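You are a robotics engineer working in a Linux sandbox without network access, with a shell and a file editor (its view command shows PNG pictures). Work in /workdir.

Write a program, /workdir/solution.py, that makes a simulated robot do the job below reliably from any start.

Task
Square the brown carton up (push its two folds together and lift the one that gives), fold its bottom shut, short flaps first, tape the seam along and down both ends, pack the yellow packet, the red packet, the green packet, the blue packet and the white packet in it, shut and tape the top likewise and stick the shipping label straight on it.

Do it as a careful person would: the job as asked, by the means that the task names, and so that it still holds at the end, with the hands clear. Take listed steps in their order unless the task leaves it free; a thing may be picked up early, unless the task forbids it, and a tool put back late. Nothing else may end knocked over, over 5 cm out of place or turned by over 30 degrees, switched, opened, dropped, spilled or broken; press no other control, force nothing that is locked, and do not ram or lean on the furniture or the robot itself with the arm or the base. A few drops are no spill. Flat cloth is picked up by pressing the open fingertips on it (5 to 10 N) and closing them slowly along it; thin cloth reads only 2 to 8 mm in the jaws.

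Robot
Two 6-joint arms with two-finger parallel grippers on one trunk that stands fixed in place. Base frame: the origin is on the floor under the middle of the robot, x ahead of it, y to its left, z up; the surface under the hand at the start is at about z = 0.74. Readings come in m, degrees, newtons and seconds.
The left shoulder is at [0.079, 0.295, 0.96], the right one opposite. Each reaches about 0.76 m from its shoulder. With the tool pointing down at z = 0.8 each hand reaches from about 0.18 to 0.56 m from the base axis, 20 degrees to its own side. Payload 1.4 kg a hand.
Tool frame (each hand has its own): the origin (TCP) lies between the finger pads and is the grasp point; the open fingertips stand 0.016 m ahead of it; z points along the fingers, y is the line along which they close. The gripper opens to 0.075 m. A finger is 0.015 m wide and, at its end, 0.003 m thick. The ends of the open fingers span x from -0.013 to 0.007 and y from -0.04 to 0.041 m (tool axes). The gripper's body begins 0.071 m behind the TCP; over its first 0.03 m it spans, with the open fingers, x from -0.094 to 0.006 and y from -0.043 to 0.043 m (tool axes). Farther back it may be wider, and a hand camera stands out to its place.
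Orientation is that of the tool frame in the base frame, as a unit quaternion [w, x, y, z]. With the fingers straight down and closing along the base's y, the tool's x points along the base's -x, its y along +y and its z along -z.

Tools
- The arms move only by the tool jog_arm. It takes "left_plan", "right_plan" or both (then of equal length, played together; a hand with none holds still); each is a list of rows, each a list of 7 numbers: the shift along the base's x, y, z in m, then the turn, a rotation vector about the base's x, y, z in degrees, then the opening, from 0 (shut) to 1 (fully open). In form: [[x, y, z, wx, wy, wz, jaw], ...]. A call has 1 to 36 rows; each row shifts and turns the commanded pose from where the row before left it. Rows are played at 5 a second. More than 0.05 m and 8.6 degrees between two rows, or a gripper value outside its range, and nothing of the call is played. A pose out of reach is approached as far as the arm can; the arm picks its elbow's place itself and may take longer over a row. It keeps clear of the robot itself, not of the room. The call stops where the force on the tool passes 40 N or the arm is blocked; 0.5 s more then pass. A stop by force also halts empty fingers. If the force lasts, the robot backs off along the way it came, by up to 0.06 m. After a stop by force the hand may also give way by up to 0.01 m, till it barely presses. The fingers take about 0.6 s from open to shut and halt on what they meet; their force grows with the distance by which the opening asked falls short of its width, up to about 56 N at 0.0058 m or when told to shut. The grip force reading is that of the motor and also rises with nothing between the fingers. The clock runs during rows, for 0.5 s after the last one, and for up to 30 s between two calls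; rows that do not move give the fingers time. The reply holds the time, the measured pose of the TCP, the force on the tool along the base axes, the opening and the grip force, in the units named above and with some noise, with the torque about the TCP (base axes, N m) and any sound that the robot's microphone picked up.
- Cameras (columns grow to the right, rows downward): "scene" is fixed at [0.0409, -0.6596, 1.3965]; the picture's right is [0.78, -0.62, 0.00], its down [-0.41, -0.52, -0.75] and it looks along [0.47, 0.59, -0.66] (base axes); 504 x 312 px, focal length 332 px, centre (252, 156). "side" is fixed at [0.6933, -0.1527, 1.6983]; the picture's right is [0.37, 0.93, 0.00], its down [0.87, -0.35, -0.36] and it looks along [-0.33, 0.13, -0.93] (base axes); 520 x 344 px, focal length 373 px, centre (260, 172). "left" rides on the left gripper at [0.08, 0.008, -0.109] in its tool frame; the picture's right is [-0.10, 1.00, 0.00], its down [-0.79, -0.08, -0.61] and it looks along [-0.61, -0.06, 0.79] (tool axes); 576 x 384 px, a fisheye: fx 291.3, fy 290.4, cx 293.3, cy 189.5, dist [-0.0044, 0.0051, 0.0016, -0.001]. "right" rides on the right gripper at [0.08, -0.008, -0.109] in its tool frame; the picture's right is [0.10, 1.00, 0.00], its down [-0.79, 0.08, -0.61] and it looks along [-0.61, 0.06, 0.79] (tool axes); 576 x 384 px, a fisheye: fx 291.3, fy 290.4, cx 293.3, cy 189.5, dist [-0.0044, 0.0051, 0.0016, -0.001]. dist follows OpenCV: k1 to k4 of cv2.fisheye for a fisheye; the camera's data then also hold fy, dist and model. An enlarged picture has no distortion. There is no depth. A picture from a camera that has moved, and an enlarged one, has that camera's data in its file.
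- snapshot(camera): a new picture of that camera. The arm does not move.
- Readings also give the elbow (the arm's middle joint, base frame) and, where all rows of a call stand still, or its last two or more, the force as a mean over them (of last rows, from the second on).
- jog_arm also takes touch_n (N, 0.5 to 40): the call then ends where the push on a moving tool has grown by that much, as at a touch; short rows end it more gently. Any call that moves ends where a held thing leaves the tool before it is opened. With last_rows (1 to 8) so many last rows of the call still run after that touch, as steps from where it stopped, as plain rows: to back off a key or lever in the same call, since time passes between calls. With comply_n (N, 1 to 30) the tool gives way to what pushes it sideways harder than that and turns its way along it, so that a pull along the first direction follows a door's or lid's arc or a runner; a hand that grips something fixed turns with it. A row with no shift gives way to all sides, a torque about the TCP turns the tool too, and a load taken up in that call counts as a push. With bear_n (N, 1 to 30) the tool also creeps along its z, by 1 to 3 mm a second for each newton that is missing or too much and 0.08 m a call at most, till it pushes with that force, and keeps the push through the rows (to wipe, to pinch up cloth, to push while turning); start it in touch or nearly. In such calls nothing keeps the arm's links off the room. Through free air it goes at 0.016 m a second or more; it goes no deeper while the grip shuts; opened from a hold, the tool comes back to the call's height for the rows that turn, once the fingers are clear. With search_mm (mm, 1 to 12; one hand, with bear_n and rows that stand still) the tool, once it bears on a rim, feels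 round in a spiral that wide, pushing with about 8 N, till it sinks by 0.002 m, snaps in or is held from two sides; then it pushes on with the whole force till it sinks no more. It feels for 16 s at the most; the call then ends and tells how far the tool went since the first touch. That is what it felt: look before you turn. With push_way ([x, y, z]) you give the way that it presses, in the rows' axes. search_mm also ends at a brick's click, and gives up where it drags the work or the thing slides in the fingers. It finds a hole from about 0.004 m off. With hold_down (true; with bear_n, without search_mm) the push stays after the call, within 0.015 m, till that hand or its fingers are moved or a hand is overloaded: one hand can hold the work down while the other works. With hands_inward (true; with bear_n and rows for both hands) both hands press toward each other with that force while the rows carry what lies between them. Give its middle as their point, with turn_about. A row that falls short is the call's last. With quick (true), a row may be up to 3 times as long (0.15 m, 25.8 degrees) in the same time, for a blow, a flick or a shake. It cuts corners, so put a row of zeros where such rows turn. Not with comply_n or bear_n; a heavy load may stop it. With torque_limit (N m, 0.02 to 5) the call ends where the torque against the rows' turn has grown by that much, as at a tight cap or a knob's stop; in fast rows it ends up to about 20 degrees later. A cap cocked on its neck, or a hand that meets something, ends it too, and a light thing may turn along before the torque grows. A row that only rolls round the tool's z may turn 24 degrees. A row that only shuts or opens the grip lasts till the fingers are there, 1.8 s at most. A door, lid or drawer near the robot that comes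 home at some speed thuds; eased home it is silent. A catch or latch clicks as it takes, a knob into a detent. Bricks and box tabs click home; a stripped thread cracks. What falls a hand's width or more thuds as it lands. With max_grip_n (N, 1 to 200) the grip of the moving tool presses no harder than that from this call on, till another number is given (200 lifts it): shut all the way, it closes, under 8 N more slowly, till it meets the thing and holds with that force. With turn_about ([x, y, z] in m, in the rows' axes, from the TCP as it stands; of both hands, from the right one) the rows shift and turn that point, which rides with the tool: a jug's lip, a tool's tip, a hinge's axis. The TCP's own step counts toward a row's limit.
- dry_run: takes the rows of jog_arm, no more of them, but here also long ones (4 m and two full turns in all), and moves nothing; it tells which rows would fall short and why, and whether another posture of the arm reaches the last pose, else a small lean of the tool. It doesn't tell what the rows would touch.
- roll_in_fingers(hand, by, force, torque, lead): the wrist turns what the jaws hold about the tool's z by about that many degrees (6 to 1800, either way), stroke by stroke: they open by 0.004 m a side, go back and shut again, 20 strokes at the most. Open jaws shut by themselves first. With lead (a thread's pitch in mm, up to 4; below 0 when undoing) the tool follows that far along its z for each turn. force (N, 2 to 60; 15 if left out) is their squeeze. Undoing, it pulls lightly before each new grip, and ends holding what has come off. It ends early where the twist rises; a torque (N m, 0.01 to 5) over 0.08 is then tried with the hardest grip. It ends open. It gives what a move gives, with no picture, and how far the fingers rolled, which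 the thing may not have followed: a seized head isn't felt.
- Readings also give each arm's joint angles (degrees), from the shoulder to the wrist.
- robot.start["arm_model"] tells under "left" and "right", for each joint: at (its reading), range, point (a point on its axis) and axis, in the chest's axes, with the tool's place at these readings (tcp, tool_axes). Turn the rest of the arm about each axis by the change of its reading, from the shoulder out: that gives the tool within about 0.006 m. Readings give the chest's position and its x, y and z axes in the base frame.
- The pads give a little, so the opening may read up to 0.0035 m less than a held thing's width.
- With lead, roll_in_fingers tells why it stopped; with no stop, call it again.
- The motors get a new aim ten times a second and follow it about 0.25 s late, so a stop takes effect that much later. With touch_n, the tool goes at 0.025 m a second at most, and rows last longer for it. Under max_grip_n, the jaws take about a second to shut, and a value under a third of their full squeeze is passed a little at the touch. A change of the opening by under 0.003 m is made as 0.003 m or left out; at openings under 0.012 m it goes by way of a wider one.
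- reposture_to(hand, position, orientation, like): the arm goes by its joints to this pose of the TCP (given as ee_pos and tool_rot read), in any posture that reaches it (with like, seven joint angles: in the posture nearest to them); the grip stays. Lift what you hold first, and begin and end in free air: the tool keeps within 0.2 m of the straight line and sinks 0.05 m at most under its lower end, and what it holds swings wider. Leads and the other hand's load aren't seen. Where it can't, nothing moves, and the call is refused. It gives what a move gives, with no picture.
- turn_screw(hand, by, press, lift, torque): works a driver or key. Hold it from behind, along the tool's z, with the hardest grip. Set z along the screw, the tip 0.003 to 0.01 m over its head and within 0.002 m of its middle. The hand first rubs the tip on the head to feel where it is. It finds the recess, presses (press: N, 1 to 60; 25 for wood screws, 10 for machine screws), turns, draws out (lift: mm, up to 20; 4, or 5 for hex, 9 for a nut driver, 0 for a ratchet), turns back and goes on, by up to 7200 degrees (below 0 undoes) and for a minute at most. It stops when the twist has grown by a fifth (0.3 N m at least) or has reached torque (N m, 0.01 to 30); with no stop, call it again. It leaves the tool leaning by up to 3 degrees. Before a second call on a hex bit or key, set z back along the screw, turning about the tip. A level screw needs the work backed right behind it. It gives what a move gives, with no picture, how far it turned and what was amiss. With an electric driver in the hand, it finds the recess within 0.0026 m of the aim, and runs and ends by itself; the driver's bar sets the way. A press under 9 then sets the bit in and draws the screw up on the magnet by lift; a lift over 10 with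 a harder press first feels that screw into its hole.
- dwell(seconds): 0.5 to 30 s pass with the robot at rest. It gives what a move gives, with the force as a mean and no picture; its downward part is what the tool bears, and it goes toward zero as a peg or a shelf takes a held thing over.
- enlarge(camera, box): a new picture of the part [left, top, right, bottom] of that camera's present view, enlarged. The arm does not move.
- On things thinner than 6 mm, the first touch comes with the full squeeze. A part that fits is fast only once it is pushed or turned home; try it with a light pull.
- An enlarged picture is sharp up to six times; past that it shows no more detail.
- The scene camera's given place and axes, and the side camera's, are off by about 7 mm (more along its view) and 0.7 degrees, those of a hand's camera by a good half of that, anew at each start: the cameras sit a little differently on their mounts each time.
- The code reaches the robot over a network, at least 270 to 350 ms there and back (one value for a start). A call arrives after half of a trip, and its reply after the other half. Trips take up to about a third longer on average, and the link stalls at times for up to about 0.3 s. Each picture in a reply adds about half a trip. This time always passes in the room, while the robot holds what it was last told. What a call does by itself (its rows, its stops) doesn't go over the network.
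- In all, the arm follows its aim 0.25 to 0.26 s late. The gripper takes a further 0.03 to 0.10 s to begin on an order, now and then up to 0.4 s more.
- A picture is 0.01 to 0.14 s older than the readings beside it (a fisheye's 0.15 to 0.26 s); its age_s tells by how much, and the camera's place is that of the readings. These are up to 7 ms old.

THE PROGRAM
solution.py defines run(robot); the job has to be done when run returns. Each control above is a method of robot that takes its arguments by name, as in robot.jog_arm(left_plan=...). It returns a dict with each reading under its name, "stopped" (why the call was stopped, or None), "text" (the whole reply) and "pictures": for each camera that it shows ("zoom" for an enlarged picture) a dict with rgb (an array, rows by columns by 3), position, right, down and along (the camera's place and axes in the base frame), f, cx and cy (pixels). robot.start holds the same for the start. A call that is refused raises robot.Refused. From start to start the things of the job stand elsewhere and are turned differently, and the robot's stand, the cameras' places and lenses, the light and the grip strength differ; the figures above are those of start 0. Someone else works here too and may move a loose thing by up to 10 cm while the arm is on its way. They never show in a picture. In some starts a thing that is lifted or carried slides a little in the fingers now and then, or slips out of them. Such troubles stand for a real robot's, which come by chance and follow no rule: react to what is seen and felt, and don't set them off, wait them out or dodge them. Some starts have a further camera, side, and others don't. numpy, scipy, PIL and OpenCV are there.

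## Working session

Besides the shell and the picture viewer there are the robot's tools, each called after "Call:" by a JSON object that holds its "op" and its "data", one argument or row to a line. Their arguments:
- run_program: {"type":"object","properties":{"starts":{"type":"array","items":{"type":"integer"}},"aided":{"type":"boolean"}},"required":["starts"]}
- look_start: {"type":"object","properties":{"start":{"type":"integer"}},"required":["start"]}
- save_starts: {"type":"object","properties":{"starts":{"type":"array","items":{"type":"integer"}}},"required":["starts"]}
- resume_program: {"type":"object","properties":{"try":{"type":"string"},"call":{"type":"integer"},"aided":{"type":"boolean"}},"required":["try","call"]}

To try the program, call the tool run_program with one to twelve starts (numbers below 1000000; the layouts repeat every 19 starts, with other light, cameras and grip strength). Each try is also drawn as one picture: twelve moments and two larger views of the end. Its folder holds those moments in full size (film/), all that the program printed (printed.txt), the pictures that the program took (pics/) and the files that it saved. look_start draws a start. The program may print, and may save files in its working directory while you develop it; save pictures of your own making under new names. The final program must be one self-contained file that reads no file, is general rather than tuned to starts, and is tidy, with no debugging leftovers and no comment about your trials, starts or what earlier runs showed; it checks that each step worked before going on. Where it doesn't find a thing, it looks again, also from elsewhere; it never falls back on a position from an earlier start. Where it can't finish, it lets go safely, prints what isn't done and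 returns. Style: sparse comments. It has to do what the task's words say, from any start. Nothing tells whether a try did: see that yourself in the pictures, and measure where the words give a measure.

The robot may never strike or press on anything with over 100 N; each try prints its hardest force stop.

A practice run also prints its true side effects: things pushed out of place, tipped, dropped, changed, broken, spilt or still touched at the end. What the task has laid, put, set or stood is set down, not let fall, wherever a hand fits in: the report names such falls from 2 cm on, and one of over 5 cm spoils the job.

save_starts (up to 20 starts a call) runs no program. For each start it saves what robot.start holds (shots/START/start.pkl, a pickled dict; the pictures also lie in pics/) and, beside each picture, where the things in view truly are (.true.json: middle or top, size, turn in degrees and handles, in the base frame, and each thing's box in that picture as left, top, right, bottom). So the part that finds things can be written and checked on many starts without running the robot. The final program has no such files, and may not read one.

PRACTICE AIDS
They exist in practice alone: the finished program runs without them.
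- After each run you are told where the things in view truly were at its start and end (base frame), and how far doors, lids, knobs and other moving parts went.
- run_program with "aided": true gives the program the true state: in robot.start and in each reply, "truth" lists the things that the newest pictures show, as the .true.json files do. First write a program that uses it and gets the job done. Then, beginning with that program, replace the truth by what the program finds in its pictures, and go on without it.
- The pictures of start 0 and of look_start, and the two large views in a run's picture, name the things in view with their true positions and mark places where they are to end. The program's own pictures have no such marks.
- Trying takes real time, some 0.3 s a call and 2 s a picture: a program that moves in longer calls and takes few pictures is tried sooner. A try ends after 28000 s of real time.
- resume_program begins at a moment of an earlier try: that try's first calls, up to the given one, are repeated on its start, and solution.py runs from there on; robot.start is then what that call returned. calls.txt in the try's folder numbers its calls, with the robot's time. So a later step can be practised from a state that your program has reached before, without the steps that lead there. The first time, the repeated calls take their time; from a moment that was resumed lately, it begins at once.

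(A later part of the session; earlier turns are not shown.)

```bash
cd /workdir; wc -l src/*.py w/*.py | tail -50
```

```text
    27 w/t11.py
    28 w/t12.py
    23 w/t13.py
    32 w/t14.py
     9 w/t15.py
    30 w/t16.py
     8 w/t17.py
    12 w/t18.py
     8 w/t18b.py
    13 w/t2.py
    16 w/t20.py
    14 w/t21.py
    37 w/t22.py
     9 w/t23.py
     8 w/t24.py
    20 w/t25.py
    22 w/t26.py
    17 w/t27.py
    19 w/t28.py
    60 w/t29.py
    20 w/t3.py
    66 w/t30.py
     7 w/t31.py
     8 w/t32.py
    13 w/t33.py
    28 w/t34.py
    42 w/t35.py
    19 w/t36.py
    44 w/t37.py
    22 w/t38.py
    47 w/t39.py
    21 w/t4.py
    18 w/t40.py
    17 w/t41.py
    18 w/t42.py
    15 w/t43.py
    19 w/t44.py
    15 w/t45.py
     8 w/t46.py
    13 w/t47.py
    11 w/t48.py
     8 w/t49.py
    22 w/t5.py
    13 w/t50.py
    30 w/t6.py
    35 w/t7.py
    30 w/t8.py
    23 w/t9.py
     6 w/tr.py
  4034 total
```

```bash
cd /workdir; cat src/carton.py
```

```text
from room import *

# ---------------------------------------------------------------- working the carton
# In the carton's frame x runs along the seam to the right, y away from the robot.

def first_that_fits(options, ease, enough, what):
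    """The first option with enough ease, else the easiest one."""
    tried = []
    for option in options:
        tried.append((ease(option), option))
        if tried[-1][0] >= enough:
            return option
    best, option = max(tried, key=lambda t: t[0], default=(-1, None))
    require(best > 1, f'there is no room to {what}')
    return option


def leaning(tilt, lean=0, camera=-Y):
    """Fingers down, tilted toward +x and leaned toward +y."""
    return rot(X, lean) @ tool(-Z + X * tan(tilt), camera)


class Squaring:
    """One hand's poses at its fold of the lying carton; s runs from the left fold toward the right one."""

    def __init__(self, h, carton, across, lean):
        self.frame = carton.at(TABLE) @ pose((-0.1205 - 0.0855 * sin(carton.shear), across, 0))
        self.left, self.lean, self.opened = h == 'left', lean, 90 - carton.shear
        self.slide = 0.085 * sin(max(carton.shear, 0)) ** 2

    def pose(self, s, z, tilt):
        lean = self.lean * (min(1, (80 - tilt) / 60) if self.lean > 0 else max(0, tilt - 20) / 46)
        return self.frame @ tip(vec(s, 0, z), rot(Y, -tilt) @ leaning(0, lean))

    def beside(self, out, z):
        if self.left:
            return self.pose(-out, z, 25)
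        return self.pose(0.241 + 0.17 * cos(self.opened) + out, z + max(0.17 * sin(self.opened) - 0.02, 0), 0)

    def pushing(self, up, force):
        """The left finger leans out and the right one stands upright: only so does the push open the carton."""
        if self.left:
            return Press(self.pose(0, 0, 25), self.frame[:3, 0] * 0.5 * force - Z * min(force, 5))
        return Press(self.pose(0.241 + 0.17 * cos(up), 0.001 + 0.17 * sin(up), 0), -self.frame[:3, 0] * force)

    def bending(self, up, out=0.0):
        if self.left:
            return self.pose(self.slide * min(1, up / 80), 0.02, np.interp(up, (0, 80, 130), (25, 55, 66)))
        return self.pose(self.slide * min(1, up / 80) + 0.24 + 0.17 * cos(up) + out, max(0.17 * sin(min(up, 140)) - 0.02, 0.01), 0)

    def leaving(self):
        if self.left:
            return [self.bending(130), self.bending(110), self.pose(self.slide - 0.045, 0.06, 50)]
        return [self.bending(100, 0.01), self.bending(60, 0.03), shifted(self.bending(60, 0.04), Z * 0.04)]

    def path(self):
        lifting = [self.pushing(up, 0).T for up in (0, 30, 60) if self.opened < 8]
        return [self.beside(0.015, 0.07), self.beside(0.015, 0), *lifting, *map(self.bending, (80, 100, 120, 140)), *self.leaving()]


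def raising(carton, spot):
    """The left hand's way in to the upper flap of the lying carton, and from there till it stands on the spot."""
    start, end = apply(carton.at(TABLE), Y * carton.deep), apply(spot.at(TABLE), -Y * HALF_SHORT)
    hinge = vec(0, -carton.deep - HALF_HIGH, 0.175)
    hold = hinge + (-0.045, -0.068, 0)
    pinch = pose(hold, tool(level(30), level(120)))

    def tipped(up):
        k = up / 90
        return placed(*(start + k * (end - start)), carton.yaw + k * k * (spot.yaw - carton.yaw)) @ pose(R=rot(X, -up))

    entry = tipped(0) @ about(hold, X, -12) @ pinch
    lift = [tipped(up) @ about(hinge, X, up / 6 - 15) @ pinch for up in range(0, 91, 5)]
    return [backed(entry, 0.09), entry], lift


def clasp(carton, h, style, out=0.0, up=0.0):
    """A hand at an end wall: the left with shut fingers, the right with two points."""
    frame = carton.at(TABLE + up + (carton.deep + 0.004 if carton.standing else 0.08))
    if h == 'left':
        return frame @ tip(-X * (0.124 + out), leaning(35 - style[0], style[1]))
    R = leaning(style[0] - 8, style[1] / 2, -X)
    return frame @ pose(X * (0.121 + out) - R @ vec(0.006, 0, 0.016), R)


def flipping(carton, h):
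    """Presses of one pad on an end wall: the way in, the lift and swing over the far flap, and the way out."""
    s, frame = SIDE[h], carton.at(0)

    def pad(point, lean, out=0.0, force=0.0):
        R, spot = leaning(-30 * s, lean), point + s * X * (HALF_LONG + out)
        T = pose(spot - 0.014 * R[:, 2] - 0.0375 * s * np.sign(R[0, 1]) * R[:, 1], R)
        return Press(frame @ T, frame[:3, :3] @ vec(-s, 0, 0.1) * force, apply(frame, spot))

    low, high = vec(0, -0.074, TABLE + 0.144), vec(0, -0.074, TABLE + 0.23)
    swing = [vec(0, -0.074 + 0.217 * sin(a), TABLE + 0.002 + 0.217 * cos(a)) for a in np.linspace(5, 42, 9)]
    return ([pad(low + (0, -0.02, 0.05), 45, 0.035), pad(low, 45, 0.02), pad(low, 45, 0.004)],
            [pad(low + k * (high - low), 45 - 20 * k, 0, 5) for k in np.linspace(0, 1, 11)] + [pad(p, 25, 0, 5) for p in swing],
            [pad(swing[-1], 25, 0.004), pad(swing[-1] + Z * 0.005, 25, 0.025), pad(swing[-1] + Z * 0.06, 25, 0.035)])


def corner(carton, side, up, back=0.0, off=0.0):
    """The left hand at the left corner of the near (-1) or far (1) flap."""
    hinge = vec(0, side * 0.0865, -0.002)
    R = leaning(62 if side < 0 else 46, 0, -X)
    return backed(carton.rim() @ about(hinge, X, side * up) @ pose(hinge + (-0.097, side * off, 0.062), R), back)


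def between(a, b, s):
    return replace(a, x=a.x + s * (b.x - a.x), y=a.y + s * (b.y - a.y), yaw=a.yaw + s * (b.yaw - a.yaw))


def apart(a, b):
    return math.hypot(a.x - b.x, a.y - b.y) + 0.002 * abs(a.yaw - b.yaw)


class CartonWork:
    def __init__(self, rig, room):
        self.rig, self.room = rig, room

    def squaring(self, h, ignore=()):
        """The way of squaring that suits this hand."""
        ways = [Squaring(h, self.room.carton, across, lean) for lean in (0, 8, -8, 15, -15, 22, 30) for across in (0.03, 0.005, -0.02)]
        return first_that_fits(ways, lambda way: self.rig.ease(h, way.path(), 0, ('carton', *ignore)), 7, 'square the carton')

    def fingertips(self):
        """From the left fingertip to the right one: along the carton and up."""
        left, right = (apply(self.rig.tool(h), FINGERTIP) for h in HANDS)
        return ((right - left) @ self.room.carton.at(0)[:3, :3])[::2]

    def break_open(self, ways):
        """Pushes the folds of the flat carton together and lifts the right one as it gives."""
        rig = self.rig
        rig.move_both([[way.beside(0.015, -0.004) for way in ways]], step=0.004, hold=1)
        for h, way in zip(HANDS, ways):
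            way.frame[2, 3] = apply(rig.tool(h), FINGERTIP)[2]
            require(way.frame[2, 3] < TABLE + 0.0075, 'a fingertip came down on the carton')

        def push(*stages, **options):
            rig.move_both([[way.pushing(*stage) for way in ways] for stage in stages], **options)

        rig.move_both([[way.beside(out, 0.002) for way in ways] for out in (0.015, 0.001)], step=0.006)
        for force in (21, 25, 29):
            push((0, 0), (0, 7), (6, 7), (12, 7), step=0.005)
            push((12, force), step=0.005, hold=2)
            push(*zip(np.linspace(12, 60, 9), np.linspace(force, 5, 9)), step=0.008, hold=1)
            if norm(self.fingertips()) < 0.375:
                return
            push((30, 8), (10, 7), (1, 7), step=0.012)
        raise Trouble('the carton does not give')

    def square(self):
        rig, room = self.rig, self.room
        for _ in range(4):
            front = room.carton.at(0) @ pose(-X * 0.0855 * sin(room.carton.shear))
            guesses = [replace(room.carton, shear=shear, **dict(zip('xy', apply(front, X * 0.0855 * sin(shear)))))
                       for shear in (room.carton.shear, FLAT_SHEAR, 70, 45, 20, 0)]
            carton = room.see_carton(HANDS, guesses, ['shear'])
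            if abs(carton.shear) < 12:
                return
            ways = [self.squaring(h) for h in HANDS]
            rig.travel_both([way.beside(0.015, 0.07) for way in ways], (0, 0))
            rig.move_both([[way.beside(0.015, 0.012) for way in ways]], step=0.015)
            if carton.shear == FLAT_SHEAR:
                self.break_open(ways)
            else:
                rig.move_both([[way.bending(up) for way in ways] for up in np.arange(ways[0].opened, 80, 10)], step=0.008)
            rig.move_both([[way.bending(80) for way in ways]], step=0.008)
            rig.move_both([[way.bending(up) for way in ways] for up in range(90, 141, 10)], step=0.01, hold=1)
            for more in np.arange(0.012, 0.08, 0.012):
                along, up = self.fingertips()
                if along + up < 0.258:
                    break
                rig.move('right', ways[1].bending(140, -more), step=0.006, hold=1)
            rig.move_both(list(zip(*(way.leaving() for way in ways))), step=0.012)
            x, y, _ = apply(ways[0].frame, X * (ways[0].slide + 0.14) - Y * 0.03)
            room.put_carton(replace(carton, x=x, y=y, shear=0))
        raise Trouble('the carton does not stay square')

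    def has_room(self, carton):
        points = np.vstack(carton.shape()[0][1])
        return (carton.x > self.room.edge + 0.075
                and min(box.distance(points).min() for box in self.rig.boxes(['carton'])) > 0.012)

    def clasping(self, h, course):
        styles = [(tilt, lean) for lean in (0, 12, 24) for tilt in (0, 8, 16, 24)]
        return first_that_fits(styles, lambda style: self.rig.ease(
            h, [clasp(course[0], h, style, 0.034, 0.05)] + [clasp(c, h, style) for c in course], STROKE * (h == 'right'), ['carton']),
            6, 'slide the carton')

    def slide(self, target):
        rig, carton = self.rig, self.room.carton
        course = [between(carton, target, s) for s in np.linspace(0, 1, 12)]
        style = {h: self.clasping(h, course) for h in HANDS}

        def both(c, *more):
            return [clasp(c, h, style[h], *more) for h in HANDS]

        rig.travel_both(both(carton, 0.034, 0.05), (0, STROKE))
        rig.move_both([both(carton, 0.029), both(carton, 0.014)])
        rig.move_both([both(carton)], step=0.008)
        self.room.put_carton(target)
        rig.move_both([both(c) for c in course], step=0.015, hold=1)
        rig.move_both([both(target, 0.029), both(target, 0.034, 0.04)], step=0.02)

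    def place_for(self, ease, wish, yaws, what):
        """Slides the carton, if need be, to where ease(carton) is ample; as near to the wish as can be."""
        for turn in range(3):
            carton = self.room.carton
            if ease(carton) > 5 - 1.5 * turn:
                return carton
            places = [replace(carton, x=x, y=y, yaw=yaw) for x, y, yaw in
                      grid(np.arange(0.33, 0.5, 0.015), np.arange(-0.28, -0.09, 0.02), yaws)]
            places.sort(key=lambda c: apart(c, wish))
            self.slide(first_that_fits(places[:250], lambda c: ease(c) if self.has_room(c) else -1, 11, what))
            self.room.see_carton()
        require(ease(self.room.carton) > 1, f'the carton is in no place to {what}')
        return self.room.carton

    def stand_up(self, spot):
        rig, room = self.rig, self.room

        def ease(carton):
            entry, lift = raising(carton, spot)
            return rig.ease('left', entry + lift[::3], 0.04, ['carton'])

        for _ in range(4):
            if room.carton.standing:
                return
            carton = self.place_for(ease, room.carton, range(-100, -49, 10), 'stand it up')
            entry, lift = raising(carton, spot)
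            rig.park('right')
            rig.travel('left', entry[0], 0.042)
            rig.move('left', entry[1], step=0.015)
            guesses = [replace(carton, x=spot.x, y=spot.y, yaw=spot.yaw, standing=True, shear=0)]
            guesses += [between(carton, spot, s) for s in (0, 0.5, 1)]
            room.guesses = guesses
            if rig.grip('left', 0, 25, hold=6) > 0.0012:
                rig.move('left', lift, step=0.015, hold=1)
                room.put_carton(guesses[0])
            rig.grip('left', 0.034, hold=4)
            T = rig.tool('left')
            rig.move('left', rig.arm['left'].nearest(shifted(backed(T, 0.04), Z * 0.05 * room.carton.standing)), step=0.012)
            room.see_carton(HANDS, guesses)
        raise Trouble('the carton does not stand')

    def flip(self, spot):
        """Lays the carton over, away from the robot, so that its open end faces the robot."""
        rig, room = self.rig, self.room

        def laid(carton):
            x, y, _ = apply(carton.at(0), Y * 0.08)
            return Carton(x, y, carton.yaw, floored=True)

        def ease(carton):
            if abs(carton.yaw + 78) > 16 or not self.has_room(laid(carton)):
                return -1
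            return min(rig.ease(h, sum(flipping(carton, h), [])[::2], STROKE, ['carton']) for h in HANDS)

        for _ in range(4):
            if room.carton.floored:
                return
            carton = self.place_for(ease, replace(spot, yaw=-75), (-70, -75, -80), 'turn it over')
            way_in, swing, way_out = (list(zip(*part)) for part in zip(*(flipping(carton, h) for h in HANDS)))
            rig.travel_both([press.T for press in way_in[0]], (STROKE, STROKE))
            rig.move_both(way_in[1:], step=0.012)
            rig.move_both(swing[:1], step=0.006, turn=3, hold=1)
            room.guesses = [laid(carton), carton]
            rig.move_both(swing[1:], step=0.012, turn=4, hold=1)
            rig.move_both(way_out, step=0.012)
            room.put_carton(laid(carton))
            room.see_carton(HANDS, room.guesses)
        raise Trouble('the carton does not turn over')

    def finger(self, h, a, w, z, tilt, lean, camera=-X):
        T = self.room.carton.rim() @ tip(vec(a, w, z - 0.002), leaning(tilt, lean, camera))
        return self.rig.arm[h].nearest(T, keep=7)

    def corner(self, *where):
        return corner(self.room.carton, *where)

    def ease(self, carton):
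        return self.rig.ease('left', [corner(carton, *where) for where in ((-1, 0), (-1, 40), (-1, 66, 0.052), (1, 74))], 0.04, ['carton'])

    def fold_ends(self):
        rig, most = self.rig, 106 if self.room.carton.floored else 120

        def both(a, z, tilt):
            return [self.finger(h, SIDE[h] * a, -0.025, z, -SIDE[h] * tilt, 15 * (h == 'right'), -Y) for h in HANDS]

        rig.travel_both(both(0.165, 0.07, 25), (0, 0))
        rig.move_both([both(0.143, 0.063, 30)] + [both(0.126 - 0.06 * sin(up), 0.06 * cos(up), 30 - up / 8)
                                                    for up in np.linspace(0, most, 9)], step=0.01)
        rig.move_both([both(0.075, 0.03, 20), both(0.09, 0.11, 25)], step=0.02)
        self.room.put_carton(replace(self.room.carton, ends=0.54 * most))

    def pinch_corner(self, side, up=0):
        rig = self.rig
        rig.move('left', [self.corner(side, up, 0.02), self.corner(side, up)], step=0.015)
        require(rig.grip('left', 0, 15, hold=5) > 0.0012, 'the fingers missed the flap')

    def fold_near(self):
        """The right hand keeps the short flaps down while the left folds the near flap, then takes that over."""
        rig = self.rig

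        def holder(a, w, z, tilt=35, lean=25):
            return self.finger('right', a, w, z, -tilt, lean)

        rig.travel_both((self.corner(-1, 0, 0.07), holder(0.03, 0, 0.12, 25, 30)), (0.042, 0))
        rig.move('right', [holder(-0.06, 0.03, 0.11, 30, 30), holder(-0.06, 0.035, 0.04), holder(-0.06, 0.035, -0.012)], step=0.015)
        self.pinch_corner(-1)
        rig.move('left', [self.corner(-1, up) for up in (15, 30, 45)], turn=5)
        rig.move_both([(self.corner(-1, 55), holder(-0.055, 0.045, 0.01)), (self.corner(-1, 65), holder(-0.04, 0.045, 0.05)),
                       (self.corner(-1, 73), holder(0.06, 0, 0.1, 25, 30))])
        rig.move('right', [holder(0.075, -0.035, 0.06, 15, 20), holder(0.075, -0.035, 0.026, 15, 20)])
        rig.move('left', [self.corner(-1, 73, 0, 0.002), self.corner(-1, 70, 0, 0.006), self.corner(-1, 66, 0, 0.008)], 0.038, hold=2)
        rig.move('left', self.corner(-1, 66, 0.052, 0.008))
        rig.move('right', holder(0.075, -0.04, -0.006, 15, 20), step=0.01)
        self.room.put_carton(replace(self.room.carton, near=90, ends=90))

    def fold_far(self):
        rig = self.rig
        rig.travel('left', self.corner(1, 0, 0.07), 0.042)
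        self.pinch_corner(1)
        rig.move('left', [self.corner(1, up) for up in (10, 20, 40, 60, 74, 60, 41)], turn=5)
        rig.grip('left', 0.042)
        rig.move('left', self.corner(1, 41, 0.06))
        self.room.put_carton(replace(self.room.carton, far=41))

    def hold_flaps(self):
        """The left hand's open fingers keep both long flaps shut."""
        rig = self.rig
        rig.travel('left', self.finger('left', -0.085, 0.012, 0.085, 28, 0), STROKE)
        rig.move('left', [self.finger('left', -0.085, w, z, 28, 0) for w, z in ((0.01, 0.04), (0, -0.006))], step=0.012)
        self.room.put_carton(replace(self.room.carton, near=90, far=90))

    def shut_flaps(self):
        rig, room = self.rig, self.room
        self.fold_ends()
        room.see_carton(HANDS, free=['ends'])
        self.fold_near()
        room.see_carton(['left'])
        self.fold_far()
        self.hold_flaps()
        rig.move('right', [self.finger('right', 0.1, -0.03, 0.06, -15, 20), self.finger('right', 0.18, 0, 0.09, 0, 25)])
        room.see_carton(['right'] * 2)
```

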